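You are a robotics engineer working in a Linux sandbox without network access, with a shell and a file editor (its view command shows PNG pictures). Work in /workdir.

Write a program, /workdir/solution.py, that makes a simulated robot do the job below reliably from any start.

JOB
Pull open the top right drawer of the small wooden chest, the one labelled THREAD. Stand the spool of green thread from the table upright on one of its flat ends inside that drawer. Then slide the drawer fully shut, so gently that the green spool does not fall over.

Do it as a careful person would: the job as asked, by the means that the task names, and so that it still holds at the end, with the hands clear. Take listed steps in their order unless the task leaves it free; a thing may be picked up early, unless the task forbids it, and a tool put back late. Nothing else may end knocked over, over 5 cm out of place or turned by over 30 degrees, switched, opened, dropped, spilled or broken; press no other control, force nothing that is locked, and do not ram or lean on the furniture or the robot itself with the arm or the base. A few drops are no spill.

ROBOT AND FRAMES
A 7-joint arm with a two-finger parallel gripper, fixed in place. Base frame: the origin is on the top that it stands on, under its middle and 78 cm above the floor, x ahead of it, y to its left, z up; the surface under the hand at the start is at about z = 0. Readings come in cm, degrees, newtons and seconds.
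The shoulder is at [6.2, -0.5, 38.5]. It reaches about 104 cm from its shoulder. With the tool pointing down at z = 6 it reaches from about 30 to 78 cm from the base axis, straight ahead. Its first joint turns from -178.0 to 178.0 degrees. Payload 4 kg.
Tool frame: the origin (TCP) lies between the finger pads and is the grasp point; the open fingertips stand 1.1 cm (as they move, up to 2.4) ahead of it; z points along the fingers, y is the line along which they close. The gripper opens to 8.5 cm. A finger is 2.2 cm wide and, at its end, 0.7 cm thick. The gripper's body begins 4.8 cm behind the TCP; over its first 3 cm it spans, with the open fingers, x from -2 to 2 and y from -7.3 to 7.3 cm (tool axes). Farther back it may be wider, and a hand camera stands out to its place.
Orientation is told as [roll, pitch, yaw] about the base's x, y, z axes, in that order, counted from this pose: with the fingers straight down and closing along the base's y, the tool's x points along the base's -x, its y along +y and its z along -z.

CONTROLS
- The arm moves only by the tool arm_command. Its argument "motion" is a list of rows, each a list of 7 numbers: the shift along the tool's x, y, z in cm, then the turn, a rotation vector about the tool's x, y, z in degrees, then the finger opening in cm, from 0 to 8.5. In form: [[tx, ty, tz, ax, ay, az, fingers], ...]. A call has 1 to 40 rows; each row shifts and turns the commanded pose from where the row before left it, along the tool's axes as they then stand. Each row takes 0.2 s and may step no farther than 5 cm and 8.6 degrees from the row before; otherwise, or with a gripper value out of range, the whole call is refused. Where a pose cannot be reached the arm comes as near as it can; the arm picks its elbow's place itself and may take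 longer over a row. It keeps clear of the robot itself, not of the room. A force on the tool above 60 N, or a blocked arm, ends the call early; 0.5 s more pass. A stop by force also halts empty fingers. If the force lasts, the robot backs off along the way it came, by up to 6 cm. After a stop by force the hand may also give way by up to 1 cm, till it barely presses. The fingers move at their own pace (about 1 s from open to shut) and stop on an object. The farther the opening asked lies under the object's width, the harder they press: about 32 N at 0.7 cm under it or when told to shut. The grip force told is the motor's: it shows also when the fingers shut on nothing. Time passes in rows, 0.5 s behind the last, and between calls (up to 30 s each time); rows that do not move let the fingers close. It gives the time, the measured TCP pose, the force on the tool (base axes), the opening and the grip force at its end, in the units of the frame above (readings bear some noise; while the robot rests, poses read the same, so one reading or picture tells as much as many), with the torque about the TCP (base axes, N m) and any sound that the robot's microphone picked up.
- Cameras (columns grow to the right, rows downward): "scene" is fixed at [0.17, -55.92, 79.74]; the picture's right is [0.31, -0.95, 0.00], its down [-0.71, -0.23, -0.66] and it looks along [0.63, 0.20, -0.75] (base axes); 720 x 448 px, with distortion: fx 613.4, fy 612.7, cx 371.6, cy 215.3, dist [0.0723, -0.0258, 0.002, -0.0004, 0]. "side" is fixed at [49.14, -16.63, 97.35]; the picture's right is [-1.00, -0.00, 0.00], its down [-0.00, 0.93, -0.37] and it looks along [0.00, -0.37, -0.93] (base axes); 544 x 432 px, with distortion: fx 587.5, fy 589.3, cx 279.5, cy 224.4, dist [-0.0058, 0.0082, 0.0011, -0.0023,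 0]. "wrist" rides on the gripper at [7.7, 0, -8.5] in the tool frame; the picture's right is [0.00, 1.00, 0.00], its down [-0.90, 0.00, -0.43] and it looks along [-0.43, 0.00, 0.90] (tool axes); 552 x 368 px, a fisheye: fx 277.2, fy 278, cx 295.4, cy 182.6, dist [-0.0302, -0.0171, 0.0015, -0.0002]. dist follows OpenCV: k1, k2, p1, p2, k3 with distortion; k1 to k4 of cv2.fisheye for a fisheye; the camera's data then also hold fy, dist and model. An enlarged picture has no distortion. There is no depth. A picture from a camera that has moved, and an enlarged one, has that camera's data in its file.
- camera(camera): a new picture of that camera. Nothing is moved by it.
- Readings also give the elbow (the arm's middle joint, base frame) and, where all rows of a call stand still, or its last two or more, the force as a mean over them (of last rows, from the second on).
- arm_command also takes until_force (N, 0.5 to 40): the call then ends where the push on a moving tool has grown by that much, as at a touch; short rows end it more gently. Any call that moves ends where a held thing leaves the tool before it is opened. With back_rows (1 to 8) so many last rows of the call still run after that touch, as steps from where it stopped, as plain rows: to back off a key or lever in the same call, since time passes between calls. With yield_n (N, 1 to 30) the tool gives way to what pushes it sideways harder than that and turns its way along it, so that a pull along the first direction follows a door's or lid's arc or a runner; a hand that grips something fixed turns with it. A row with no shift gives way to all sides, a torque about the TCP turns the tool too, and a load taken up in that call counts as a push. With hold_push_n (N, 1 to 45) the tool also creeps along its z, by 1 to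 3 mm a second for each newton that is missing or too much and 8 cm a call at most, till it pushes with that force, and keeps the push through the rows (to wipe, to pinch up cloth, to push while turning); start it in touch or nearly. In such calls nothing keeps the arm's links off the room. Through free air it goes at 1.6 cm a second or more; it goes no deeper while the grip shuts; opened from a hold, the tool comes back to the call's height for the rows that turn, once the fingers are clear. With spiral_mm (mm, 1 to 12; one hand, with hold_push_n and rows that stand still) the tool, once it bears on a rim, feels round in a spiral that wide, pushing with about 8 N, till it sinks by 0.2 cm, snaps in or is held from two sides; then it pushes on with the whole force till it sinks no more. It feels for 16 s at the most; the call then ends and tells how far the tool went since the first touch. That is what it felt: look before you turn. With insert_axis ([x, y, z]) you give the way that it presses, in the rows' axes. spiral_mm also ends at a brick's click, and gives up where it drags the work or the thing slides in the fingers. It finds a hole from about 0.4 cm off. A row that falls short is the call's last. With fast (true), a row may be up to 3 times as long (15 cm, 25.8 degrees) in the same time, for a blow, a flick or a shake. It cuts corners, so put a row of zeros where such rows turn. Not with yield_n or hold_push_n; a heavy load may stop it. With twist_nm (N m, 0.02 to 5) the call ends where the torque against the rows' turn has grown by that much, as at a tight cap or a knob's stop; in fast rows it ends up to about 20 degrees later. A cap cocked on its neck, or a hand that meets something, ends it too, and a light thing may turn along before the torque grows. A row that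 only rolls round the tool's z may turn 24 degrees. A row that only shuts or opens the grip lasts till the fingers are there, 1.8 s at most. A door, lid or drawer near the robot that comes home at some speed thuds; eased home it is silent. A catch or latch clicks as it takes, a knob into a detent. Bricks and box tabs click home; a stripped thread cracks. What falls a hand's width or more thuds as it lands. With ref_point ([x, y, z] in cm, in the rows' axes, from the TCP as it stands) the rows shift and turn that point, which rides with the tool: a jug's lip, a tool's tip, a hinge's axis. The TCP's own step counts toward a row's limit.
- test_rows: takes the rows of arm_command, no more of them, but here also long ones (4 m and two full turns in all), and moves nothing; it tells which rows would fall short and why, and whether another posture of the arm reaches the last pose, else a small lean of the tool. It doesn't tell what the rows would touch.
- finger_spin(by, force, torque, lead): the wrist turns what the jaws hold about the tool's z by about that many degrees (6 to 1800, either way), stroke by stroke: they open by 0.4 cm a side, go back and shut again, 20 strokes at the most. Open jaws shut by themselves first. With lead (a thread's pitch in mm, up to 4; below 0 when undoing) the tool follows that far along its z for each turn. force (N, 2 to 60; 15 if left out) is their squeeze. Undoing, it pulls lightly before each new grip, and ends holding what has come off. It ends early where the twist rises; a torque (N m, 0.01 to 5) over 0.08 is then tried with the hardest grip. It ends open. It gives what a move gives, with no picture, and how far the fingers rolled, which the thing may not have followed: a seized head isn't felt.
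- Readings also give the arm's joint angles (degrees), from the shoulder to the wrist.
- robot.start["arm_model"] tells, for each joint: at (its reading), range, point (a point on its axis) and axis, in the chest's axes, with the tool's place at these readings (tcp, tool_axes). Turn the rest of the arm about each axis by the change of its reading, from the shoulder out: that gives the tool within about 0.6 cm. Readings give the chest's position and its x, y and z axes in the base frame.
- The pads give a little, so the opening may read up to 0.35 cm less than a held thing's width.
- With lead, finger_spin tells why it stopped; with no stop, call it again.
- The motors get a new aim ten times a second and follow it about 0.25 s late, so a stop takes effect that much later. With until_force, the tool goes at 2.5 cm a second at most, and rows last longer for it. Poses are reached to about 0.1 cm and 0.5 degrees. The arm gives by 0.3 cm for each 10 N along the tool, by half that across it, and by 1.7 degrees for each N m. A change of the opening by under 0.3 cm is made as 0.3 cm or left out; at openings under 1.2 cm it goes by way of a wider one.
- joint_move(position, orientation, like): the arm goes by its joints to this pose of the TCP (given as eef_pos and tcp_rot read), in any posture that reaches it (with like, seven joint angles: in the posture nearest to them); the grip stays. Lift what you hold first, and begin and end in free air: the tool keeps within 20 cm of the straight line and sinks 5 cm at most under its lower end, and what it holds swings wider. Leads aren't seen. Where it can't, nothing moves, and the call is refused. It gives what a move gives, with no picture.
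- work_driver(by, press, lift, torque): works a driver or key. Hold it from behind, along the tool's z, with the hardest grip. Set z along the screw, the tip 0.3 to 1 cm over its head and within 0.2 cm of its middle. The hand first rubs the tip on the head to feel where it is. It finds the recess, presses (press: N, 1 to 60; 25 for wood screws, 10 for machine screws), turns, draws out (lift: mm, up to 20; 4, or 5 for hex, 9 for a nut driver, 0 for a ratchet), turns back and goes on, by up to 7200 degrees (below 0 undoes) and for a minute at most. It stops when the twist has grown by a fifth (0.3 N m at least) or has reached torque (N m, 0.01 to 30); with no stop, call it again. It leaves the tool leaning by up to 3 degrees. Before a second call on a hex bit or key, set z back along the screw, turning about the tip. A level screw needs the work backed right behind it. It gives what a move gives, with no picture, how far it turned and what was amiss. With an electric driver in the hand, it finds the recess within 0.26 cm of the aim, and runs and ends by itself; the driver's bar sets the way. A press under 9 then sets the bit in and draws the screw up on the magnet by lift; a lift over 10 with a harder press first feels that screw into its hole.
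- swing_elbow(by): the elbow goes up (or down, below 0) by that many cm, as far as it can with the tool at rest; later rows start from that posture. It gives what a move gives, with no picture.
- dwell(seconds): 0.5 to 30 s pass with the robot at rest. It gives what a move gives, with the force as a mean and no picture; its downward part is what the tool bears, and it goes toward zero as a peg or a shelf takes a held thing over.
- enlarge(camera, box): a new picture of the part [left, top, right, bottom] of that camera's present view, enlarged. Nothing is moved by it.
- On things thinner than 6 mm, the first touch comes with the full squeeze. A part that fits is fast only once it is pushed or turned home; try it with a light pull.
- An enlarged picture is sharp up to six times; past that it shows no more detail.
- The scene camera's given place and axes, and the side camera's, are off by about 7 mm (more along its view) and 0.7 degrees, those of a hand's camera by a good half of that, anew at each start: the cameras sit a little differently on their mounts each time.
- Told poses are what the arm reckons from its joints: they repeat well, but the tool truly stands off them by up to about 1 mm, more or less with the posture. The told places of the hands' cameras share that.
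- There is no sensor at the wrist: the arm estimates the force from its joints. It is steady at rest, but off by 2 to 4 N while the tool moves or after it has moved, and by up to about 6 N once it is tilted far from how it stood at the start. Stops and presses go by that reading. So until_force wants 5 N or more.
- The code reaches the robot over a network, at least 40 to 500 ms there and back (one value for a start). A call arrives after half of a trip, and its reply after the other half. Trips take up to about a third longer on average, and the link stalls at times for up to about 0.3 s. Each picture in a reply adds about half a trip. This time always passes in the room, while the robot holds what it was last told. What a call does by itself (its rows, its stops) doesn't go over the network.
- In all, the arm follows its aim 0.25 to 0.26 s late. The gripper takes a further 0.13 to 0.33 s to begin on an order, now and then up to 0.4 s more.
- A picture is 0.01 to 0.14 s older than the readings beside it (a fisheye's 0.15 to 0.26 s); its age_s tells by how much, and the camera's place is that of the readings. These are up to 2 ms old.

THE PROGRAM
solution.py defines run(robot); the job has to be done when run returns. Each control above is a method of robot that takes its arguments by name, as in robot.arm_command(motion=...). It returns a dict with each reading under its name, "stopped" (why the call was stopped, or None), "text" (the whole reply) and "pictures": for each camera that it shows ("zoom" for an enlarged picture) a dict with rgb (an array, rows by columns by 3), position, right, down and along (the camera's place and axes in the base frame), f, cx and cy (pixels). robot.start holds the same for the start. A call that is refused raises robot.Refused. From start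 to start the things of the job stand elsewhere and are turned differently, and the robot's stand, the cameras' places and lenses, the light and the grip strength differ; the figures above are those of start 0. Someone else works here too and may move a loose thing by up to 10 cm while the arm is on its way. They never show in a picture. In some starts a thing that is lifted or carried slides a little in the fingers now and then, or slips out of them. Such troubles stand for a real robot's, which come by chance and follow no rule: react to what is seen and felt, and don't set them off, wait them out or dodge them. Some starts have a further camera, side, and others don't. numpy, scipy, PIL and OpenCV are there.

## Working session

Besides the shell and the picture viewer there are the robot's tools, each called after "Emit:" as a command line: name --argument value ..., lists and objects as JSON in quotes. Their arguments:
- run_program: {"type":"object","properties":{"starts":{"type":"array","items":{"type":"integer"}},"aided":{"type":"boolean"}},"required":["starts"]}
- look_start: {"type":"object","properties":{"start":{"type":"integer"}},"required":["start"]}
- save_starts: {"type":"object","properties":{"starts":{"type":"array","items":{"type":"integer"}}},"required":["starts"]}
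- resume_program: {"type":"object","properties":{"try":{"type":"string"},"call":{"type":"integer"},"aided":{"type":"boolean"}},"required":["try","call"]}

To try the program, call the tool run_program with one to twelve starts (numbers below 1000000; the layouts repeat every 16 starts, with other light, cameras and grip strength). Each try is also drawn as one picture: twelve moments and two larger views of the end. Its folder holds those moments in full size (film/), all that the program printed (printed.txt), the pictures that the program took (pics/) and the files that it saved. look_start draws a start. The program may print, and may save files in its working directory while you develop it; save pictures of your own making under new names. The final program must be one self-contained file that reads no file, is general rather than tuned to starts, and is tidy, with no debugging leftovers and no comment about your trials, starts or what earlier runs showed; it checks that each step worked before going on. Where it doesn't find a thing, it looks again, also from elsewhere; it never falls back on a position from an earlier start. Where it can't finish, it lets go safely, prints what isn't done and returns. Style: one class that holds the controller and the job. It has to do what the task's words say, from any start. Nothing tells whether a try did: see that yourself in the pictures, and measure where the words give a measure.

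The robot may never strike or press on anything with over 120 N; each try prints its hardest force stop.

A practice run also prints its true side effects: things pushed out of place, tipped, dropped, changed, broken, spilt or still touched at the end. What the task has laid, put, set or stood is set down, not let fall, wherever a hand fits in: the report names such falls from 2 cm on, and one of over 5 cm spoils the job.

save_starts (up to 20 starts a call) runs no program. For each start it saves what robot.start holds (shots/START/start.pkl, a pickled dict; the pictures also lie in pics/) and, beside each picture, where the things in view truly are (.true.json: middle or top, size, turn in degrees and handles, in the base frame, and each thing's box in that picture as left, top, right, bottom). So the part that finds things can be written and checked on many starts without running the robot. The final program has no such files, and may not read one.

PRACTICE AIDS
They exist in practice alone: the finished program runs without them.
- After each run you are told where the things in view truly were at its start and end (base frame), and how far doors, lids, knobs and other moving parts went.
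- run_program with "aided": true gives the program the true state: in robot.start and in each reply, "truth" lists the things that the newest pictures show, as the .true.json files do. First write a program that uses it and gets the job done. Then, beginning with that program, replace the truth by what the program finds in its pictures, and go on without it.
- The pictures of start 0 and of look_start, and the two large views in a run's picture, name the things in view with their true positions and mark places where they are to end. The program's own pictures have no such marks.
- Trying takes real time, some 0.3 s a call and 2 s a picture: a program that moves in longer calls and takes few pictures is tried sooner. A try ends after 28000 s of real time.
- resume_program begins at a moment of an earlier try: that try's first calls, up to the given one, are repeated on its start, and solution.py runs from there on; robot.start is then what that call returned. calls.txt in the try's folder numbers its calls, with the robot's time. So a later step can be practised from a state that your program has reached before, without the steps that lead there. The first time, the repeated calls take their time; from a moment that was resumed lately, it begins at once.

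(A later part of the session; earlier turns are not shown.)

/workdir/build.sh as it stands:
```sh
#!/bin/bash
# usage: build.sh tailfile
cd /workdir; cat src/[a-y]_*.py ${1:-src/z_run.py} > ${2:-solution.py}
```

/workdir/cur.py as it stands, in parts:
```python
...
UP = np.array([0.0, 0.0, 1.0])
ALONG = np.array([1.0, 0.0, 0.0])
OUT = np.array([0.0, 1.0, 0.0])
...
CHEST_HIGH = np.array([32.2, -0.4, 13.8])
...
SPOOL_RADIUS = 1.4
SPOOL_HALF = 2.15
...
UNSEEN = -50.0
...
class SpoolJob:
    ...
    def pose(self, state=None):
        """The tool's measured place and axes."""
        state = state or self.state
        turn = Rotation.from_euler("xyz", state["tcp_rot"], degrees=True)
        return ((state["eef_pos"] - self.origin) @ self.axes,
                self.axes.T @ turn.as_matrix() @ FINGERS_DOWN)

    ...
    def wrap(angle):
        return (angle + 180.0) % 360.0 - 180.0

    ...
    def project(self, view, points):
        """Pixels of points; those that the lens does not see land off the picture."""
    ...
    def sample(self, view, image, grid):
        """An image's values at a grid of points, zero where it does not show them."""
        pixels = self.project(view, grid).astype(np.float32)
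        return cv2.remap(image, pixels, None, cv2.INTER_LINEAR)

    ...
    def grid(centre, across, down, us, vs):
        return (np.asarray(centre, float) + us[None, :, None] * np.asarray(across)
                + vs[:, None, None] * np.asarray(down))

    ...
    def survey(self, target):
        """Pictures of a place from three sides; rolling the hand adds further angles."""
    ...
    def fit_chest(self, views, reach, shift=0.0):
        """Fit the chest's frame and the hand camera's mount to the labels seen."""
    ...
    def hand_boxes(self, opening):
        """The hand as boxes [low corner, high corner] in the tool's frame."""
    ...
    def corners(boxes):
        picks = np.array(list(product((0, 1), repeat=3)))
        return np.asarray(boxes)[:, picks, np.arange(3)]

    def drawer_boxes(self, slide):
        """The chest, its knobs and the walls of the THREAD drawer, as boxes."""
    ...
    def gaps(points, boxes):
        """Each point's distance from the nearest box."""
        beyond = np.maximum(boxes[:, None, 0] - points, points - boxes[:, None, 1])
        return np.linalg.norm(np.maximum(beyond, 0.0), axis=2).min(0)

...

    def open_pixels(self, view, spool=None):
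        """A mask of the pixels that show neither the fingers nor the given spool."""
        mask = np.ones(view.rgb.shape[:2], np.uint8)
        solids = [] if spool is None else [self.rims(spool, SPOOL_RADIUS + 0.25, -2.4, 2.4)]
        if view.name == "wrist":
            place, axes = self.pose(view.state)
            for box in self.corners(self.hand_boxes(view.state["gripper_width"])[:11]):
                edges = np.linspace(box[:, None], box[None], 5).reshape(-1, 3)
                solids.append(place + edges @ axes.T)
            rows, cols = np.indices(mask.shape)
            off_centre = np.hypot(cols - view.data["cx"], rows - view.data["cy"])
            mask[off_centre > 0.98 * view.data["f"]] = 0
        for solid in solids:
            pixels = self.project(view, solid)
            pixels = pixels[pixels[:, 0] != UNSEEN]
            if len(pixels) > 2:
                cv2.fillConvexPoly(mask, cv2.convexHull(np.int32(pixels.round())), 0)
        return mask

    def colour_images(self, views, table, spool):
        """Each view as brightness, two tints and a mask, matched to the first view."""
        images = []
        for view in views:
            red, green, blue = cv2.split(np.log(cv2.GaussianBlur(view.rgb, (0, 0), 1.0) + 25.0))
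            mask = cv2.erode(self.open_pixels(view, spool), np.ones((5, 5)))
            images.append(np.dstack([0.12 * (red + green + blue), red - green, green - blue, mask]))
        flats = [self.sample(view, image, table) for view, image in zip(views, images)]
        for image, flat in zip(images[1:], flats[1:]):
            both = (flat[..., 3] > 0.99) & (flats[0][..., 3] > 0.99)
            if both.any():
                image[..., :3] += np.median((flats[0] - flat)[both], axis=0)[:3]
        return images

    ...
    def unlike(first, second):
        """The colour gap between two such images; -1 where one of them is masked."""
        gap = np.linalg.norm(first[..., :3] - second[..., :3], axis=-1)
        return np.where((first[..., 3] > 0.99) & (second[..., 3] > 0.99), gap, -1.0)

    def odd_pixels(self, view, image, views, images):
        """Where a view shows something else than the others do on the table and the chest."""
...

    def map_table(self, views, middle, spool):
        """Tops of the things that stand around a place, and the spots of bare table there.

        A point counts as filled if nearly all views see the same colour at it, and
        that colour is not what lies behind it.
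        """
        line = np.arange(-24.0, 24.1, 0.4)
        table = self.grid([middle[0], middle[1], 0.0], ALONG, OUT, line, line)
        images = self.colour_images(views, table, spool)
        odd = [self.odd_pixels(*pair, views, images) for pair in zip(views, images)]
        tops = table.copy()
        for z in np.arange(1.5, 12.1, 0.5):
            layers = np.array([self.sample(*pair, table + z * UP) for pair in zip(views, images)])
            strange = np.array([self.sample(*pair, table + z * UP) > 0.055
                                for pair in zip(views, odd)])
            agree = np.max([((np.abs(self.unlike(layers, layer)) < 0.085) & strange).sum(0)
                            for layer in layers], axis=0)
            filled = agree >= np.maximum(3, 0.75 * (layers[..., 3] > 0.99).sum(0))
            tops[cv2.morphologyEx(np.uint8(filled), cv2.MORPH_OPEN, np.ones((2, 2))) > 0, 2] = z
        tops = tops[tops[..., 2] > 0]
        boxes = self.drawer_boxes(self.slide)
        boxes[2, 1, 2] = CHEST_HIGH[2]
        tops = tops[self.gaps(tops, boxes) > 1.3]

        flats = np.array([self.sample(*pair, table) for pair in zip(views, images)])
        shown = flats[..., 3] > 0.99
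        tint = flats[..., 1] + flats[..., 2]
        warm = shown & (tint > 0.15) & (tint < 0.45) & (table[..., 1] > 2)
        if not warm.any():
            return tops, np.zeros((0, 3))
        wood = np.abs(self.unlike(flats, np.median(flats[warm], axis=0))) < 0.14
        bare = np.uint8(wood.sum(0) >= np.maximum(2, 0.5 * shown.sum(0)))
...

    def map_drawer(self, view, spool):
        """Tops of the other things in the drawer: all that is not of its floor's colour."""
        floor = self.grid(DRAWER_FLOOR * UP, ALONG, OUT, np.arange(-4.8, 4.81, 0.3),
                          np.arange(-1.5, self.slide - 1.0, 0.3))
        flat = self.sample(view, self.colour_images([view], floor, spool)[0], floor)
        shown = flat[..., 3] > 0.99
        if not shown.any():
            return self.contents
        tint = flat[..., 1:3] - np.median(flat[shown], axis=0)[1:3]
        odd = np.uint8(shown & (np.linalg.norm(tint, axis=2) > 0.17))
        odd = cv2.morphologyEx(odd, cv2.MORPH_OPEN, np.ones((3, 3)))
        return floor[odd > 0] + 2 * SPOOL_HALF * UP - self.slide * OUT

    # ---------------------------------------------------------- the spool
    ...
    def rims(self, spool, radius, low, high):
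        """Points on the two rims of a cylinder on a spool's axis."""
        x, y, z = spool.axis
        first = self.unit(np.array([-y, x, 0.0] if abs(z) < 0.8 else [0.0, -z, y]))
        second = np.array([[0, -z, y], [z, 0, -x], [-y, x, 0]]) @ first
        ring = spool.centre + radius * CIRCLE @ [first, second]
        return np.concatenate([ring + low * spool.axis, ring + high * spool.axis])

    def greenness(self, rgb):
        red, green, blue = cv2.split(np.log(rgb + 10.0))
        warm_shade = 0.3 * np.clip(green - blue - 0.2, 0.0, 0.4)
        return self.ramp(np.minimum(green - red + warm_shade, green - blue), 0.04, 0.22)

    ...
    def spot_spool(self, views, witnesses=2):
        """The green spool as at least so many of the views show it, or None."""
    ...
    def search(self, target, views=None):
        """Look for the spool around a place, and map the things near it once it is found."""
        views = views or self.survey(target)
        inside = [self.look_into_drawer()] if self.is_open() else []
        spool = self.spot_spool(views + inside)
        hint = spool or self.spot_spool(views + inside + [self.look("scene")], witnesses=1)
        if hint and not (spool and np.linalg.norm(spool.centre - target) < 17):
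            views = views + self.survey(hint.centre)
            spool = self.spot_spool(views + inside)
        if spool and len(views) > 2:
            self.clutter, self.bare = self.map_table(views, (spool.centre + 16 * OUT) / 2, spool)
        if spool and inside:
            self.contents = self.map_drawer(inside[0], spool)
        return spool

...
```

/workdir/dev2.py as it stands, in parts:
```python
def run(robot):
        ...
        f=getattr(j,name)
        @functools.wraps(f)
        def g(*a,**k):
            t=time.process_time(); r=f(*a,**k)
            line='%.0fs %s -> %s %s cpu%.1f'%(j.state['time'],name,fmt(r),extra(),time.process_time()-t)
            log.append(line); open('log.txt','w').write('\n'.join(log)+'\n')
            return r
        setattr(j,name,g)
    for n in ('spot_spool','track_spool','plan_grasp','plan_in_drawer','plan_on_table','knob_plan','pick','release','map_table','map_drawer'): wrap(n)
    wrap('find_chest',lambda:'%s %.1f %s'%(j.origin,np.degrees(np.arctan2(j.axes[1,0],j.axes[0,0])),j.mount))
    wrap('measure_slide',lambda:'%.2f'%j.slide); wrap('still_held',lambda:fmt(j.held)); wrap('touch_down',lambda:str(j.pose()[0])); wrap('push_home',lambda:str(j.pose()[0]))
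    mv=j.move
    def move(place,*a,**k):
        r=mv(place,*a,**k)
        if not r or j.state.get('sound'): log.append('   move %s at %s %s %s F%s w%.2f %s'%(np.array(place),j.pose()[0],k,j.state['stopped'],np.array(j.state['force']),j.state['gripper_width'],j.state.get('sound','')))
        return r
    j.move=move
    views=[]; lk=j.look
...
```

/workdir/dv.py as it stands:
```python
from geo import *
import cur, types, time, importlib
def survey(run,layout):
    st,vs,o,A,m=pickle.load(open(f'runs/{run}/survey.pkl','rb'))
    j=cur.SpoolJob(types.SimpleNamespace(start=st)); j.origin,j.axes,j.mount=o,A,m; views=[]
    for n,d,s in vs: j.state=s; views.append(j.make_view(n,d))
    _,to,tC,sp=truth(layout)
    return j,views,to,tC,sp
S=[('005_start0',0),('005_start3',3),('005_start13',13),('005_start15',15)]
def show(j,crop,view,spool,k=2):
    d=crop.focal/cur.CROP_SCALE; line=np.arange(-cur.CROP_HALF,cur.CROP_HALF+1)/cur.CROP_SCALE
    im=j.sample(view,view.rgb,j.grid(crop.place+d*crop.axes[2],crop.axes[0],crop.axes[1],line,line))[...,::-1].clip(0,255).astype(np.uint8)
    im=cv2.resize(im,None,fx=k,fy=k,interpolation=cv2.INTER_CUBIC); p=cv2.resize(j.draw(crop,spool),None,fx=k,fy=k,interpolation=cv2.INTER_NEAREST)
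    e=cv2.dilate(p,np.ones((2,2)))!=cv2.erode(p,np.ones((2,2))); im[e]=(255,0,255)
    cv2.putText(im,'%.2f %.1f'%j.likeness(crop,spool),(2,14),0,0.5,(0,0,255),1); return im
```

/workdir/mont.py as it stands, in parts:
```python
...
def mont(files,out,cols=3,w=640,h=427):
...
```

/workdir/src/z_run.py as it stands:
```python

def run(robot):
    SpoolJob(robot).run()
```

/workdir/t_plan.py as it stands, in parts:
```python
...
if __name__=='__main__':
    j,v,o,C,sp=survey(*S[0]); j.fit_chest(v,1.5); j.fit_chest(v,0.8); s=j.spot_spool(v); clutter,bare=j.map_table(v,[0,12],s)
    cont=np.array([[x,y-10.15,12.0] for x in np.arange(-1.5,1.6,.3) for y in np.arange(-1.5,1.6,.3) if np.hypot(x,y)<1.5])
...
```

View /workdir/view/m.jpg

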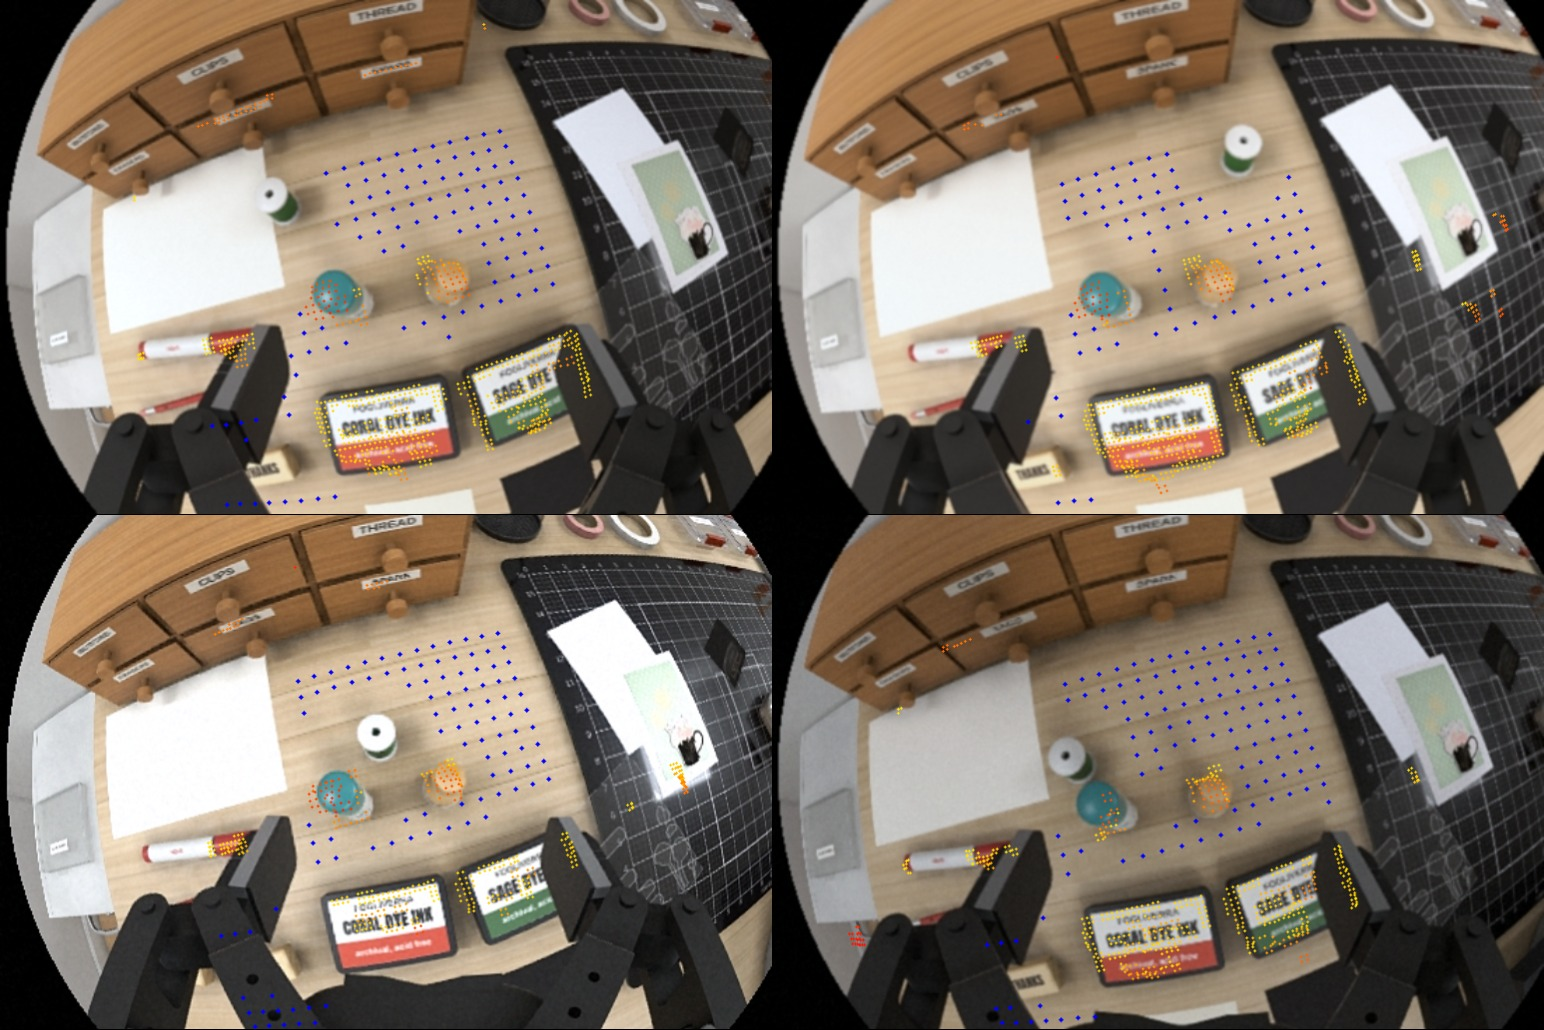

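```bash
cd /workdir; python3 - <<'E'
s=open('src/e_room.py').read()
a=s.index('    def open_pixels'); b=s.index('        flats = [self.sample(view, image, table) for view')
s=s[:a]+'''    def outline(self, view, points):
        """A mask of the pixels that a convex solid covers."""
        mask = np.zeros(view.rgb.shape[:2], np.uint8)
        pixels = self.project(view, points)
        pixels = pixels[pixels[:, 0] != UNSEEN]
        if len(pixels) > 2:
            cv2.fillConvexPoly(mask, cv2.convexHull(np.int32(pixels.round())), 1)
        return mask > 0

    def open_pixels(self, view):
        """A mask of the pixels that show the room and not the fingers."""
        mask = np.ones(view.rgb.shape[:2], np.uint8)
        if view.name == "wrist":
            place, axes = self.pose(view.state)
            for box in self.corners(self.hand_boxes(view.state["gripper_width"])[:11]):
                edges = np.linspace(box[:, None], box[None], 5).reshape(-1, 3)
                mask[self.outline(view, place + edges @ axes.T)] = 0
            rows, cols = np.indices(mask.shape)
            off_centre = np.hypot(cols - view.data["cx"], rows - view.data["cy"])
            mask[off_centre > 0.98 * view.data["f"]] = 0
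        return mask

    def colour_image(self, view, spool, whole=False):
        """A view as brightness, two tints and a mask that leaves out fingers and spool.

        Unless whole is set, things of another colour in front of the spool stay in.
        """
        rgb = cv2.GaussianBlur(view.rgb, (0, 0), 1.0)
        logs = np.log(rgb + 25.0)
        mask = self.open_pixels(view)
        if spool:
            own = whole | (self.greenness(rgb) > 0.3) | (np.ptp(logs, axis=2) < 0.18)
            mask[own & self.outline(view, self.rims(spool, SPOOL_RADIUS + 0.25, -2.4, 2.4))] = 0
        red, green, blue = cv2.split(logs)
        return np.dstack([0.12 * (red + green + blue), red - green, green - blue,
                          cv2.erode(mask, np.ones((5, 5)))])

    def colour_images(self, views, table, spool):
        """The colour images of views, matched to the first one."""
        images = [self.colour_image(view, spool) for view in views]
'''+s[b:]
s=s.replace("self.colour_images([view], floor, spool)[0]","self.colour_image(view, spool, whole=True)")
s=s.replace('''        tops = tops[self.gaps(tops, boxes) > 1.3]
''','''        along = np.clip((tops - spool.centre) @ spool.axis, -SPOOL_HALF, SPOOL_HALF)
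        off_axis = np.linalg.norm(tops - spool.centre - along[:, None] * spool.axis, axis=1)
        tops = tops[(self.gaps(tops, boxes) > 1.3) & (off_axis > SPOOL_RADIUS + 0.6)]
''')
open('src/e_room.py','w').write(s)
E
./build.sh dev2.py; ./build.sh empty.py cur.py
cat > t_map.py <<'E'
from dv import *
from mont import mont
def topview(j,view,tops,bare,s,R=(-22,22,-4,28),k=14):
    xs=np.arange(R[1],R[0],-1/k); ys=np.arange(R[2],R[3],1/k)
    im=j.sample(view,view.rgb,j.grid([0,0,0],cur.ALONG,cur.OUT,xs,ys))[...,::-1].clip(0,255).astype(np.uint8).copy()
    P=lambda p:(int((R[1]-p[0])*k),int((p[1]-R[2])*k))
    for p in bare: cv2.circle(im,P(p),1,(255,0,0),-1)
    for p in tops[np.argsort(tops[:,2])]: cv2.circle(im,P(p),2,(int(255*(p[2]>8.2)),int(max(255-40*p[2],0)),255),-1)
    if s: cv2.circle(im,P(s.centre),int(1.4*k),(0,255,0),1)
    return im
if __name__=='__main__':
  ims=[]
  for r,l in S:
    j,v,o,C,sp=survey(r,l); j.fit_chest(v,1.5); j.fit_chest(v,0.8); s=j.spot_spool(v); tops,bare=j.map_table(v,(s.centre+16*cur.OUT)/2,s)
    ims.append(topview(j,v[-1],tops,bare,s))
    for n,c in (('glue',(7.3,16.9)),('blend',(0.4,17.3))):
        t=tops[np.linalg.norm(tops[:,:2]-c,axis=1)<2.5]; h=t[t[:,2]>t[:,2].max()-1.6]; print(l,n,len(t),t[:,2].max(),h[:,:2].min(0),h[:,:2].max(0))
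  mont(ims,'view/m.jpg',2,616,448)
E
python3 t_map.py
```

```text
0 glue 48 11.0 [ 6.66 16.6 ] [ 9.06 18.2 ]
0 blend 57 8.5 [-0.14 17.4 ] [ 1.46 19.  ]
3 glue 44 11.0 [ 6.83 16.3 ] [ 8.83 18.3 ]
3 blend 58 9.0 [ 0.03 17.5 ] [ 1.23 19.1 ]
13 glue 50 11.0 [ 6.55 16.23] [ 8.95 18.23]
13 blend 51 8.5 [-0.25 17.03] [ 1.35 19.03]
15 glue 29 9.0 [ 6.52 16.48] [ 6.92 16.88]
15 blend 52 8.0 [-0.28 16.88] [ 1.32 18.88]
```

View /workdir/view/m.jpg

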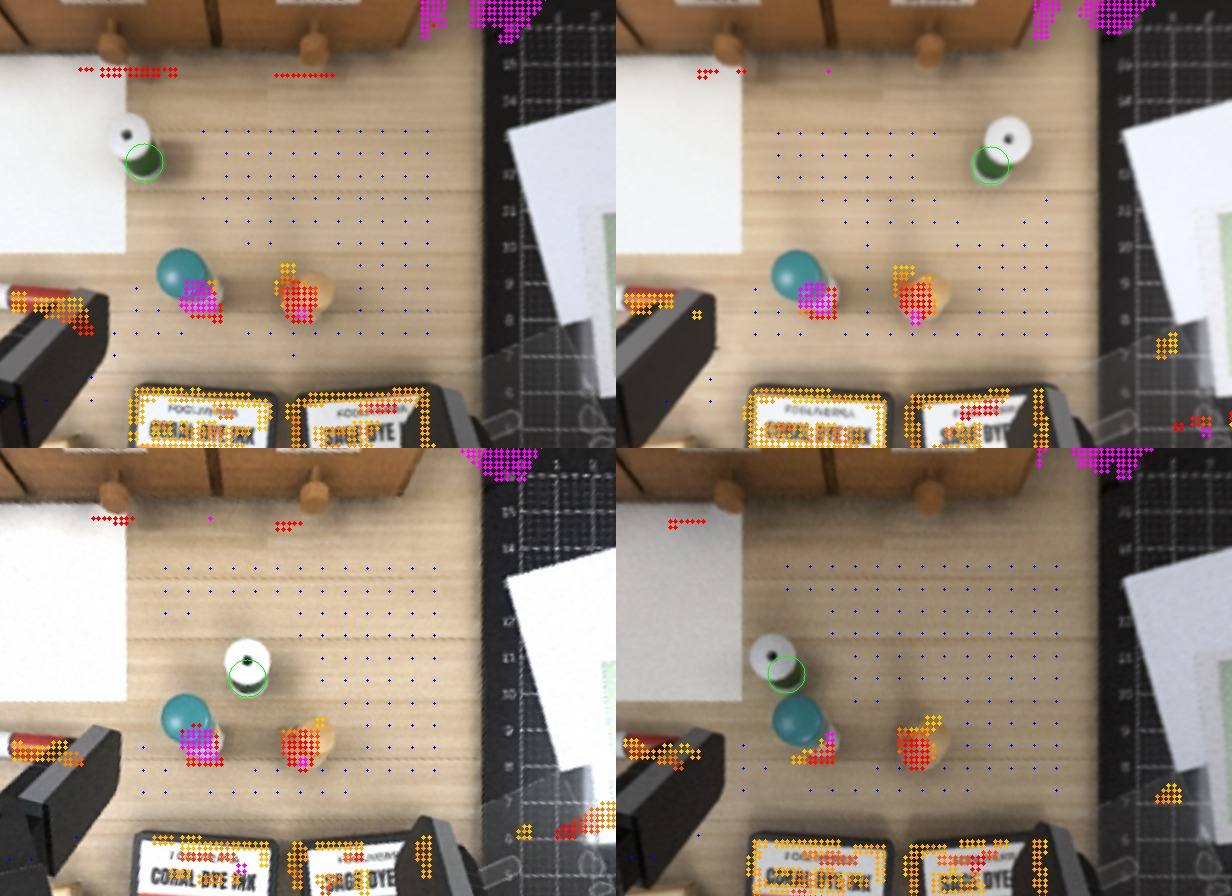

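```bash
cd /workdir; python3 - <<'E'
s=open('src/e_room.py').read()
s=s.replace('''        images = self.colour_images(views, table, spool)
        odd = [self.odd_pixels(*pair, views, images) for pair in zip(views, images)]
''','''        images = self.colour_images(views, table)
        odd = [self.odd_pixels(*pair, views, images) for pair in zip(views, images)]
        for view, image in zip(views, images):
            own = (self.greenness(view.rgb) > 0.6) | (np.abs(image[..., 1:3]).max(2) < 0.12)
            image[own & self.spool_pixels(view, spool), 3] = 0.0
''')
a=s.index('    def colour_image(self'); b=s.index('        flats = [self.sample(view, image, table) for view')
s=s[:a]+'''    def spool_pixels(self, view, spool):
        return self.outline(view, self.rims(spool, SPOOL_RADIUS + 0.4, -2.55, 2.55))

    def colour_images(self, views, table):
        """Each view as brightness, two tints and a mask, matched to the first view."""
        images = []
        for view in views:
            red, green, blue = cv2.split(np.log(cv2.GaussianBlur(view.rgb, (0, 0), 1.0) + 25.0))
            mask = cv2.erode(self.open_pixels(view), np.ones((5, 5)))
            images.append(np.dstack([0.12 * (red + green + blue), red - green, green - blue, mask]))
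'''+s[b:]
s=s.replace('''        flat = self.sample(view, self.colour_image(view, spool, whole=True), floor)
''','''        image = self.colour_images([view], floor)[0]
        if spool:
            image[self.spool_pixels(view, spool), 3] = 0.0
        flat = self.sample(view, image, floor)
''')
open('src/e_room.py','w').write(s)
E
./build.sh dev2.py; ./build.sh empty.py cur.py; python3 t_map.py
```

```text
0 glue 48 11.0 [ 6.66 16.2 ] [ 9.06 18.2 ]
0 blend 57 8.5 [-0.14 17.4 ] [ 1.46 19.  ]
3 glue 44 11.0 [ 6.83 16.3 ] [ 8.83 18.3 ]
3 blend 58 9.0 [ 0.03 17.5 ] [ 1.23 19.1 ]
13 glue 52 11.0 [ 6.55 16.23] [ 8.95 18.23]
13 blend 51 8.5 [-0.25 17.03] [ 1.35 19.03]
15 glue 53 11.0 [ 6.92 16.48] [ 8.52 18.48]
15 blend 52 8.0 [-0.28 16.88] [ 1.32 18.88]
```

View /workdir/view/m.jpg

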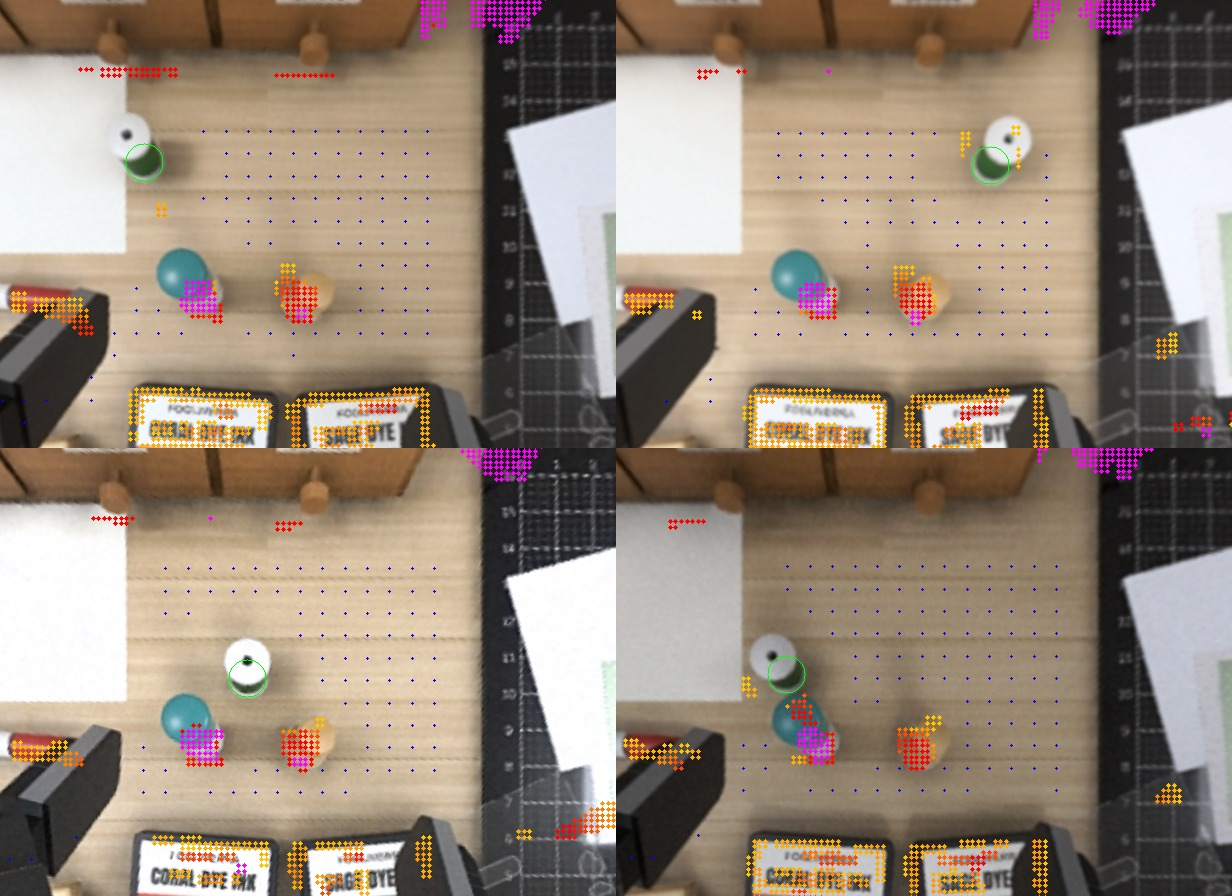

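```bash
cd /workdir; python3 - <<'E'
s=open('src/e_room.py').read()
a=s.index('    def outline'); b=s.index('        flats = [self.sample(view, image, table) for view')
s=s[:a]+'''    def open_pixels(self, view, spool=None):
        """A mask of the pixels that show neither the fingers nor the given spool."""
        mask = np.ones(view.rgb.shape[:2], np.uint8)
        solids = [] if spool is None else [self.rims(spool, SPOOL_RADIUS + 0.25, -2.4, 2.4)]
        if view.name == "wrist":
            place, axes = self.pose(view.state)
            for box in self.corners(self.hand_boxes(view.state["gripper_width"])[:11]):
                edges = np.linspace(box[:, None], box[None], 5).reshape(-1, 3)
                solids.append(place + edges @ axes.T)
            rows, cols = np.indices(mask.shape)
            off_centre = np.hypot(cols - view.data["cx"], rows - view.data["cy"])
            mask[off_centre > 0.98 * view.data["f"]] = 0
        for solid in solids:
            pixels = self.project(view, solid)
            pixels = pixels[pixels[:, 0] != UNSEEN]
            if len(pixels) > 2:
                cv2.fillConvexPoly(mask, cv2.convexHull(np.int32(pixels.round())), 0)
        return mask

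    def colour_images(self, views, table, spool):
        """Each view as brightness, two tints and a mask, matched to the first view."""
        images = []
        for view in views:
            red, green, blue = cv2.split(np.log(cv2.GaussianBlur(view.rgb, (0, 0), 1.0) + 25.0))
            mask = cv2.erode(self.open_pixels(view, spool), np.ones((5, 5)))
            images.append(np.dstack([0.12 * (red + green + blue), red - green, green - blue, mask]))
'''+s[b:]
a=s.index('    def map_table'); b=s.index('    def map_drawer')
s=s[:a]+'''    def filled(self, views, table, heights, spool):
        """The highest of these heights at which something stands over each spot, or 0.

        A point counts as filled if nearly all views see the same colour at it, and
        that colour is not what lies behind it.
        """
        images = self.colour_images(views, table, spool)
        odd = [self.odd_pixels(*pair, views, images) for pair in zip(views, images)]
        tops = np.zeros(table.shape[:2])
        for z in heights:
            layers = np.array([self.sample(*pair, table + z * UP) for pair in zip(views, images)])
            strange = np.array([self.sample(*pair, table + z * UP) > 0.055
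                                for pair in zip(views, odd)])
            agree = np.max([((np.abs(self.unlike(layers, layer)) < 0.085) & strange).sum(0)
                            for layer in layers], axis=0)
            solid = agree >= np.maximum(3, 0.75 * (layers[..., 3] > 0.99).sum(0))
            tops[cv2.morphologyEx(np.uint8(solid), cv2.MORPH_OPEN, np.ones((2, 2))) > 0] = z
        return tops

    def bare_spots(self, views, table, spool):
        """Spots in front of the chest with plain table wood all round them."""
        images = self.colour_images(views, table, spool)
        flats = np.array([self.sample(*pair, table) for pair in zip(views, images)])
        shown = flats[..., 3] > 0.99
        tint = flats[..., 1] + flats[..., 2]
        warm = shown & (tint > 0.15) & (tint < 0.45) & (table[..., 1] > 2)
        if not warm.any():
            return self.bare
        wood = np.abs(self.unlike(flats, np.median(flats[warm], axis=0))) < 0.14
        bare = np.uint8(wood.sum(0) >= np.maximum(2, 0.5 * shown.sum(0)))
        bare = cv2.erode(bare, cv2.getStructuringElement(cv2.MORPH_ELLIPSE, (13, 13)),
                         borderValue=0)
        return table[::4, ::4][(bare > 0)[::4, ::4] & (table[::4, ::4, 1] > 4)]

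    def map_table(self, views, spool):
        """Note the tops of the things around spool and drawer, and the bare spots there."""
        line = np.arange(-24.0, 24.1, 0.4)
        table = self.grid((spool.centre * [1, 1, 0] + 16 * OUT) / 2, ALONG, OUT, line, line)
        heights = np.maximum(self.filled(views, table, np.arange(1.5, 6.6, 0.5), spool),
                             self.filled(views, table, np.arange(7.0, 12.1, 0.5), None))
        tops = (table + heights[..., None] * UP)[heights > 0]
        boxes = self.drawer_boxes(self.slide)
        boxes[0, 1, 1] += 1.0
        boxes[2, 1, 2] = CHEST_HIGH[2]
        self.clutter = tops[self.gaps(tops, boxes) > 1.3]
        self.bare = self.bare_spots(views, table, spool)

'''+s[b:]
s=s.replace('''        image = self.colour_images([view], floor)[0]
        if spool:
            image[self.spool_pixels(view, spool), 3] = 0.0
        flat = self.sample(view, image, floor)
''','''        flat = self.sample(view, self.colour_images([view], floor, spool)[0], floor)
''')
s=s.replace('''        """Tops of the other things in the drawer: all that is not of its floor's colour."""''','''        """Note the other things in the drawer: all that is not of its floor's colour."""''')
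s=s.replace('''        if not shown.any():
            return self.contents
        tint = flat[..., 1:3] - np.median(flat[shown], axis=0)[1:3]
        odd = np.uint8(shown & (np.linalg.norm(tint, axis=2) > 0.17))
        odd = cv2.morphologyEx(odd, cv2.MORPH_OPEN, np.ones((3, 3)))
        return floor[odd > 0] + 2 * SPOOL_HALF * UP - self.slide * OUT
''','''        if shown.any():
            tint = flat[..., 1:3] - np.median(flat[shown], axis=0)[1:3]
            odd = np.uint8(shown & (np.linalg.norm(tint, axis=2) > 0.17))
            odd = cv2.morphologyEx(odd, cv2.MORPH_OPEN, np.ones((3, 3)))
            self.contents = floor[odd > 0] + 2 * SPOOL_HALF * UP - self.slide * OUT
''')
open('src/e_room.py','w').write(s)
s=open('src/f_spool.py').read()
s=s.replace("self.clutter, self.bare = self.map_table(views, (spool.centre + 16 * OUT) / 2, spool)","self.map_table(views, spool)").replace("self.contents = self.map_drawer(","self.map_drawer(")
open('src/f_spool.py','w').write(s)
s=open('src/h_steps.py').read()
s=s.replace("self.contents = self.map_drawer(","self.map_drawer(")
open('src/h_steps.py','w').write(s)
s=open('t_map.py').read()
s=s.replace("tops,bare=j.map_table(v,(s.centre+16*cur.OUT)/2,s)","j.map_table(v,s); tops,bare=j.clutter,j.bare; print('near spool',np.linalg.norm((tops-s.centre)[:,:2],axis=1).min().round(1))")
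open('t_map.py','w').write(s)
s=open('t_plan.py').read()
s=s.replace("clutter,bare=j.map_table(v,[0,12],s)","j.map_table(v,s); clutter,bare=j.clutter,j.bare")
open('t_plan.py','w').write(s)
s=open('dev2.py').read()
s=s.replace(",'map_table','map_drawer'): wrap(n)","): wrap(n)\n    wrap('map_table',lambda:'%d %d'%(len(j.clutter),len(j.bare))); wrap('map_drawer',lambda:'%d %s %s'%(len(j.contents),j.contents.min(0,initial=99),j.contents.max(0,initial=-99)))")
open('dev2.py','w').write(s)
E
./build.sh dev2.py; ./build.sh empty.py cur.py; python3 t_map.py
```

```text
near spool 9.1
0 glue 48 11.0 [ 6.66 16.2 ] [ 9.06 18.2 ]
0 blend 57 8.5 [-0.14 17.4 ] [ 1.46 19.  ]
near spool 1.7
3 glue 44 11.0 [ 6.83 16.3 ] [ 8.83 18.3 ]
3 blend 58 9.0 [ 0.03 17.5 ] [ 1.23 19.1 ]
near spool 1.4
13 glue 56 11.0 [ 6.55 16.23] [ 8.95 18.23]
13 blend 51 8.5 [-0.25 17.03] [ 1.35 19.03]
near spool 1.6
15 glue 45 11.0 [ 6.92 16.48] [ 8.52 18.48]
15 blend 52 8.0 [-0.28 16.88] [ 1.32 18.88]
```

Emit:
run_program --starts '[1,15]'

```text
start 1: the program ran to its end; ended at 140 s after 71 calls; force stops 0; side effects: none; picture: runs/006_start1/film.png
truly, at the start (base frame, cm): thread drawer middle [52.7, -64.6, 9.1], slid to 0.0 (shut 0.0, open 10.5); thread spool middle [42.6, -43.5, 2.2], turned 124.0 degrees; puffball stamp middle [33.2, -33.3, 0.8], turned 180.0 degrees; small word stamp middle [32.5, -31.5, 0.8], turned 180.0 degrees; clear stamp sheet middle [36.7, -30.8, 0.6], turned -156.0 degrees; second dandelion stamp middle [33.8, -28.0, 0.8], turned 180.0 degrees; wish stamp middle [40.1, -32.6, 0.8], turned 180.0 degrees; big dandelion stamp middle [31.9, -27.9, 0.8], turned 180.0 degrees; flower mug sticker middle [26.8, -39.2, 0.8], turned 180.0 degrees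; love stamp middle [37.7, -26.8, 0.8], turned 180.0 degrees; floral paper panel middle [28.3, -41.9, 0.7], its own corners [[32.4, -34.7, 0.6], [22.5, -35.9, 0.6], [24.1, -49.2, 0.7], [34.0, -48.0, 0.7]], 100% lying open; green dandelion panel middle [28.1, -42.1, 0.7], its own corners [[31.5, -36.1, 0.7], [23.8, -36.7, 0.7], [24.7, -48.1, 0.7], [32.4, -47.5, 0.7]], 100% lying open; thank you stamp middle [36.9, -25.0, 0.8], turned 180.0 degrees; sage ink lid middle [48.5, -32.0, 1.3], turned -175.0 degrees; white card layer middle [31.9, -47.9, 0.6], its own corners [[35.2, -39.7, 0.7], [24.8, -42.6, 0.6], [28.5, -56.1, 0.6], [38.9, -53.2, 0.6]], 100% lying open; sage ink pad middle [48.5, -32.0, 0.8], turned -175.0 degrees
truly, at the end (base frame, cm): thread drawer middle [52.7, -64.6, 9.1], slid to 0.0 (shut 0.0, open 10.5); thread spool middle [52.7, -63.7, 9.9], turned 20.0 degrees; clips drawer middle [65.5, -64.6, 9.1], slid to 0.0 (shut 0.0, open 10.5); glue stick middle [60.0, -42.0, 4.9], turned 180.0 degrees; spare drawer middle [52.7, -64.6, 2.5], slid to 0.0 (shut 0.0, open 10.5); ink blending tool middle [53.0, -41.5, 3.4], turned 180.0 degrees; tags drawer middle [65.5, -64.6, 2.5], slid to 0.0 (shut 0.0, open 10.5); spare gift tag middle [62.9, -66.4, 1.1], its own corners [[60.6, -63.6, 1.1], [60.6, -70.6, 1.1], [65.2, -70.6, 1.1], [65.2, -63.6, 1.1]], 100% lying open; pen pot middle [36.5, -69.5, 4.9], turned 180.0 degrees; spare gift tag middle [68.1, -66.4, 1.1], its own corners [[65.8, -63.6, 1.1], [65.8, -70.6, 1.1], [70.4, -70.6, 1.1], [70.4, -63.6, 1.1]], 100% lying open; sage ink lid middle [48.5, -32.0, 1.3], turned -175.0 degrees; white card layer middle [31.9, -47.9, 0.6], its own corners [[35.2, -39.7, 0.7], [24.8, -42.6, 0.6], [28.5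, -56.1, 0.6], [38.9, -53.2, 0.6]], 100% lying open; coral ink lid middle [60.0, -32.0, 1.3], turned 176.0 degrees; sage ink pad middle [48.5, -32.0, 0.8], turned -175.0 degrees; buttons drawer middle [78.3, -64.6, 9.1], slid to 0.0 (shut 0.0, open 10.5); coral ink pad middle [60.0, -32.0, 0.8], turned 176.0 degrees
truly, parts that move: thread drawer slides from 0 (shut) to 105 (open) mm: 0 at the start, 0 to 99 on the way, 0 at the end; clips drawer slides from 0 (shut) to 105 (open) mm: 0 at the start, 0 to 0 on the way, 0 at the end; spare drawer slides from 0 (shut) to 105 (open) mm: 0 at the start, 0 to 0 on the way, 0 at the end; tags drawer slides from 0 (shut) to 105 (open) mm: 0 at the start, 0 to 0 on the way, 0 at the end; buttons drawer slides from 0 (shut) to 105 (open) mm: 0 at the start, 0 to 0 on the way, 0 at the end
The green spool stands in the THREAD drawer, and the drawer is shut.

start 15: the program ran to its end; ended at 389 s after 178 calls; force stops 0; side effects: none; picture: runs/006_start15/film.png
truly, at the start (base frame, cm): thread drawer middle [59.6, 42.7, 9.1], slid to 0.0 (shut 0.0, open 10.5); thread spool middle [41.7, 52.5, 2.2], turned -116.0 degrees; white card layer middle [42.9, 21.9, 0.6], its own corners [[34.7, 25.2, 0.7], [37.6, 14.8, 0.6], [51.1, 18.5, 0.6], [48.2, 28.9, 0.6]], 100% lying open; green dandelion panel middle [37.1, 18.1, 0.7], its own corners [[31.1, 21.5, 0.7], [31.7, 13.9, 0.7], [43.1, 14.7, 0.7], [42.5, 22.4, 0.7]], 100% lying open; floral paper panel middle [36.9, 18.3, 0.7], its own corners [[29.7, 22.5, 0.6], [30.9, 12.5, 0.6], [44.1, 14.1, 0.7], [43.0, 24.0, 0.7]], 100% lying open; flower mug sticker middle [34.2, 16.8, 0.8], turned -90.0 degrees; black birthday card middle [43.1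, 2.0, 0.6], its own corners [[38.1, 3.8, 0.6], [42.4, -3.2, 0.6], [48.0, 0.3, 0.6], [43.7, 7.3, 0.6]], 100% lying open; left clip middle [29.3, 0.3, 4.2], turned to 62.0 degrees (shut 0.0, open 95.0); pen pot middle [64.5, 26.5, 4.9], turned -90.0 degrees; pink tape roll middle [63.5, 16.0, 0.7], turned -90.0 degrees; puffball stamp middle [28.3, 23.2, 0.8], turned -90.0 degrees; white tape roll middle [63.5, 7.0, 0.7], turned -90.0 degrees; champagne powder tub middle [31.4, -4.3, 2.7], turned -67.0 degrees; clear stamp sheet middle [25.8, 26.7, 0.6], turned -66.0 degrees; big dandelion stamp middle [22.9, 21.9, 0.8], turned -90.0 degrees; wish stamp middle [27.6, 30.1, 0.8], turned -90.0 degrees
truly, at the end (base frame, cm): thread drawer middle [49.6, 42.7, 9.1], slid to 9.95 (shut 0.0, open 10.5); thread spool middle [36.7, 33.2, 2.2], turned -154.0 degrees; thread drawer top [51.5, 42.7, 7.7], turned -90.0 degrees; ink blending tool middle [36.5, 43.0, 3.4], turned -90.0 degrees; thread spool middle [54.0, 42.7, 9.9], turned -90.0 degrees; sage ink lid middle [27.0, 38.5, 1.3], turned -85.0 degrees; wish stamp middle [27.6, 30.1, 0.8], turned -90.0 degrees; glue stick middle [37.0, 50.0, 4.9], turned -90.0 degrees; sage ink pad middle [27.0, 38.5, 0.8], turned -85.0 degrees; white card layer middle [42.9, 21.9, 0.6], its own corners [[34.7, 25.2, 0.7], [37.6, 14.8, 0.6], [51.1, 18.5, 0.6], [48.2, 28.9, 0.6]], 100% lying open; clear stamp sheet middle [25.8, 26.7, 0.6], turned -66.0 degrees; puffball stamp middle [28.3, 23.2, 0.8], turned -90.0 degrees; floral paper panel middle [36.9, 18.3, 0.7], its own corners [[29.7, 22.5, 0.6], [30.9, 12.5, 0.6], [44.1, 14.1, 0.7], [43.0, 24.0, 0.7]], 100% lying open; green dandelion panel middle [37.1, 18.1, 0.7], its own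 corners [[31.1, 21.5, 0.7], [31.7, 13.9, 0.7], [43.1, 14.7, 0.7], [42.5, 22.4, 0.7]], 100% lying open; second dandelion stamp middle [23.0, 23.8, 0.8], turned -90.0 degrees; love stamp middle [21.8, 27.7, 0.8], turned -90.0 degrees
truly, parts that move: thread drawer slides from 0 (shut) to 105 (open) mm: 0 at the start, 0 to 99.5 on the way, 99.5 at the end; left clip turns from 0 (shut) to 95 (open) degrees: 62 at the start, 62 to 62 on the way, 62 at the end; clips drawer slides from 0 (shut) to 105 (open) mm: 0 at the start, 0 to 0 on the way, 0 at the end; tags drawer slides from 0 (shut) to 105 (open) mm: 0 at the start, 0 to 0 on the way, 0 at the end; spare drawer slides from 0 (shut) to 105 (open) mm: 0 at the start, 0 to 0 on the way, 0 at the end; buttons drawer slides from 0 (shut) to 105 (open) mm: 0 at the start, 0 to 0 on the way, 0 at the end; peg jaw turns from 0 (shut) to 9 (open) degrees: -0 at the start, -0 to -0 on the way, -0 at the end
Not done: opening the drawer, standing the green spool in it and shutting it (the green spool could not be stood in the drawer).
```

```bash
cd /workdir; cut -c1-200 runs/006_start1/log.txt; echo; cut -c1-200 runs/006_start15/log.txt | head -32
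```

```text
   pic 0 # 1 # 2 # 3 # 4 # 5
20s find_chest -> list6 [ 52.63 -58.77   0.  ] 0.2 [ 0.37  0.49 -0.57 -0.13 -0.22 -0.01] cpu1.5
20s measure_slide -> True 0.03 cpu0.0
20s spot_spool -> Spool(centre=([-10.11,  15.42,   2.15]), axis=([0., 0., 1.]))  cpu1.2
20s map_table -> None 804 94 cpu2.7
20s plan_grasp -> Plan([-10.31  15.13   4.32] head -125 lean 40 way [0. 0. 1.] op 5.0 room 1.92)  cpu1.0
20s plan_grasp -> Plan([-10.33  15.31   4.39] head -155 lean 26 way [0. 0. 1.] op 5.0 room 1.24)  cpu0.7
20s knob_plan -> Plan([ 0.    3.08 11.01] head 90 lean 45 way [0.   0.71 0.71] op 4.5 room 1.20)  cpu0.0 # 6
45s measure_slide -> True 10.07 cpu0.0 # 7
50s map_drawer -> None 64 [ -1.5  -11.57  12.  ] [ 1.8  -9.17 12.  ] cpu0.0 # 8
56s track_spool -> Spool(centre=([-10.11,  15.22,   2.15]), axis=([0., 0., 1.]))  cpu0.1 # 9
61s track_spool -> Spool(centre=([-10.11,  15.22,   2.15]), axis=([0., 0., 1.]))  cpu0.0 # 10
64s track_spool -> Spool(centre=([-10.16,  15.22,   2.15]), axis=([0., 0., 1.]))  cpu0.0 # 11
72s still_held -> True Spool(centre=([-0.9 ,  0.  ,  2.17]), axis=([ 0.44, -0.  , -0.9 ])) cpu0.1
72s pick -> True  cpu0.2
72s plan_in_drawer -> Plan([-0.04  5.41 12.19] head 101 lean 26 way [0. 0. 1.] op 4.1 room 0.75)  cpu1.5 # 12
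79s still_held -> True Spool(centre=([-0.9 ,  0.  ,  2.12]), axis=([ 0.44, -0.  , -0.9 ])) cpu0.1
   move [-0.04  5.41 11.29] at [ 0.08  5.33 12.09] {'until_force': 6} stopped in row 18: the force on the tool changed by as much as was asked; the commanded pose now lies on the row's line, as far al
87s touch_down -> None [ 0.08  5.33 12.09] cpu0.0
94s release -> [0.1  5.21 9.8 ]  cpu0.0 # 13 # 14 # 15 # 16 # 17 # 18
112s spot_spool -> Spool(centre=([-0.01,  5.15,  9.85]), axis=([0., 0., 1.]))  cpu0.9
112s map_table -> None 669 92 cpu1.7
112s map_drawer -> None 57 [ -1.5  -11.57  12.  ] [ 1.5  -9.17 12.  ] cpu0.0
112s knob_plan -> Plan([ 0.   12.6  11.38] head 90 lean 25 way [0.   0.42 0.91] op 4.5 room 0.40)  cpu0.0
   move [ 0.04  1.83 11.44] at [ 0.03  2.65 11.44] {'step': 0.15, 'until_force': 10} stopped in row 11: the force on the tool changed by as much as was asked; the commanded pose now lies on the row's 
134s push_home -> None [ 0.03  2.65 11.44] cpu0.0 # 19
138s measure_slide -> True 0.08 cpu0.0

   pic 0 # 1 # 2 # 3 # 4 # 5
23s find_chest -> list6 [53.99 42.65  0.  ] 90.0 [ 0.12  0.19  0.31  0.04 -0.26  0.25] cpu1.4
23s measure_slide -> True 0.00 cpu0.0
23s spot_spool -> Spool(centre=([ 9.84, 12.16,  2.15]), axis=([0., 0., 1.]))  cpu1.6
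23s map_table -> None 1069 127 cpu2.8
23s plan_grasp -> Plan([ 9.83 12.04  4.44] head -94 lean 12 way [0. 0. 1.] op 5.0 room 2.00)  cpu0.6
23s plan_grasp -> None  cpu0.5
   move [ 9.83 12.04 19.5 ] at [ 7.4  16.   19.98] {} None F[-0.7  1.8  1. ] w5.05 
36s pick -> False  cpu0.0 # 6 # 7 # 8 # 9 # 10
53s spot_spool -> Spool(centre=([ 9.75, 12.29,  2.5 ]), axis=([0., 0., 1.]))  cpu0.6
53s map_table -> None 461 128 cpu1.8
53s plan_grasp -> Plan([ 9.74 12.17  4.79] head -94 lean 12 way [0. 0. 1.] op 5.0 room 2.00)  cpu0.4
53s plan_grasp -> None  cpu0.3
   move [ 9.74 12.17 19.5 ] at [ 7.29 16.29 20.  ] {} None F[-0.3  0.9  0.1] w5.05 
62s pick -> False  cpu0.0 # 11 # 12 # 13 # 14 # 15
79s spot_spool -> Spool(centre=([ 9.84, 12.16,  2.15]), axis=([0., 0., 1.]))  cpu0.8
79s map_table -> None 441 126 cpu2.0
79s plan_grasp -> Plan([ 9.83 12.05  4.44] head -94 lean 12 way [0. 0. 1.] op 5.0 room 2.00)  cpu0.4
79s plan_grasp -> None  cpu0.3
   move [ 9.83 12.05 19.5 ] at [ 7.3  16.01 19.93] {} None F[-0.2  0.6  0. ] w5.05 
89s pick -> False  cpu0.0 # 16 # 17 # 18 # 19 # 20
106s spot_spool -> Spool(centre=([ 9.84, 12.13,  2.15]), axis=([0., 0., 1.]))  cpu0.8
106s map_table -> None 441 127 cpu1.6
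106s plan_grasp -> Plan([ 9.73 11.98  4.42] head -124 lean 20 way [0. 0. 1.] op 5.0 room 0.40)  cpu0.6
106s plan_grasp -> None  cpu0.3
   move [ 9.73 11.98 19.5 ] at [ 7.91 14.94 19.83] {} None F[0.9 3.  3.5] w5.05 
115s pick -> False  cpu0.0 # 21 # 22 # 23 # 24 # 25
132s spot_spool -> Spool(centre=([ 9.82, 12.16,  2.15]), axis=([0., 0., 1.]))  cpu0.6
132s map_table -> None 428 127 cpu1.8
132s plan_grasp -> Plan([ 9.81 12.05  4.44] head -94 lean 12 way [0. 0. 1.] op 5.0 room 2.00)  cpu0.3
132s plan_grasp -> None  cpu0.3
   move [ 9.81 12.05 19.5 ] at [ 7.28 15.98 20.03] {} None F[0.4 2.7 3. ] w5.05 
```

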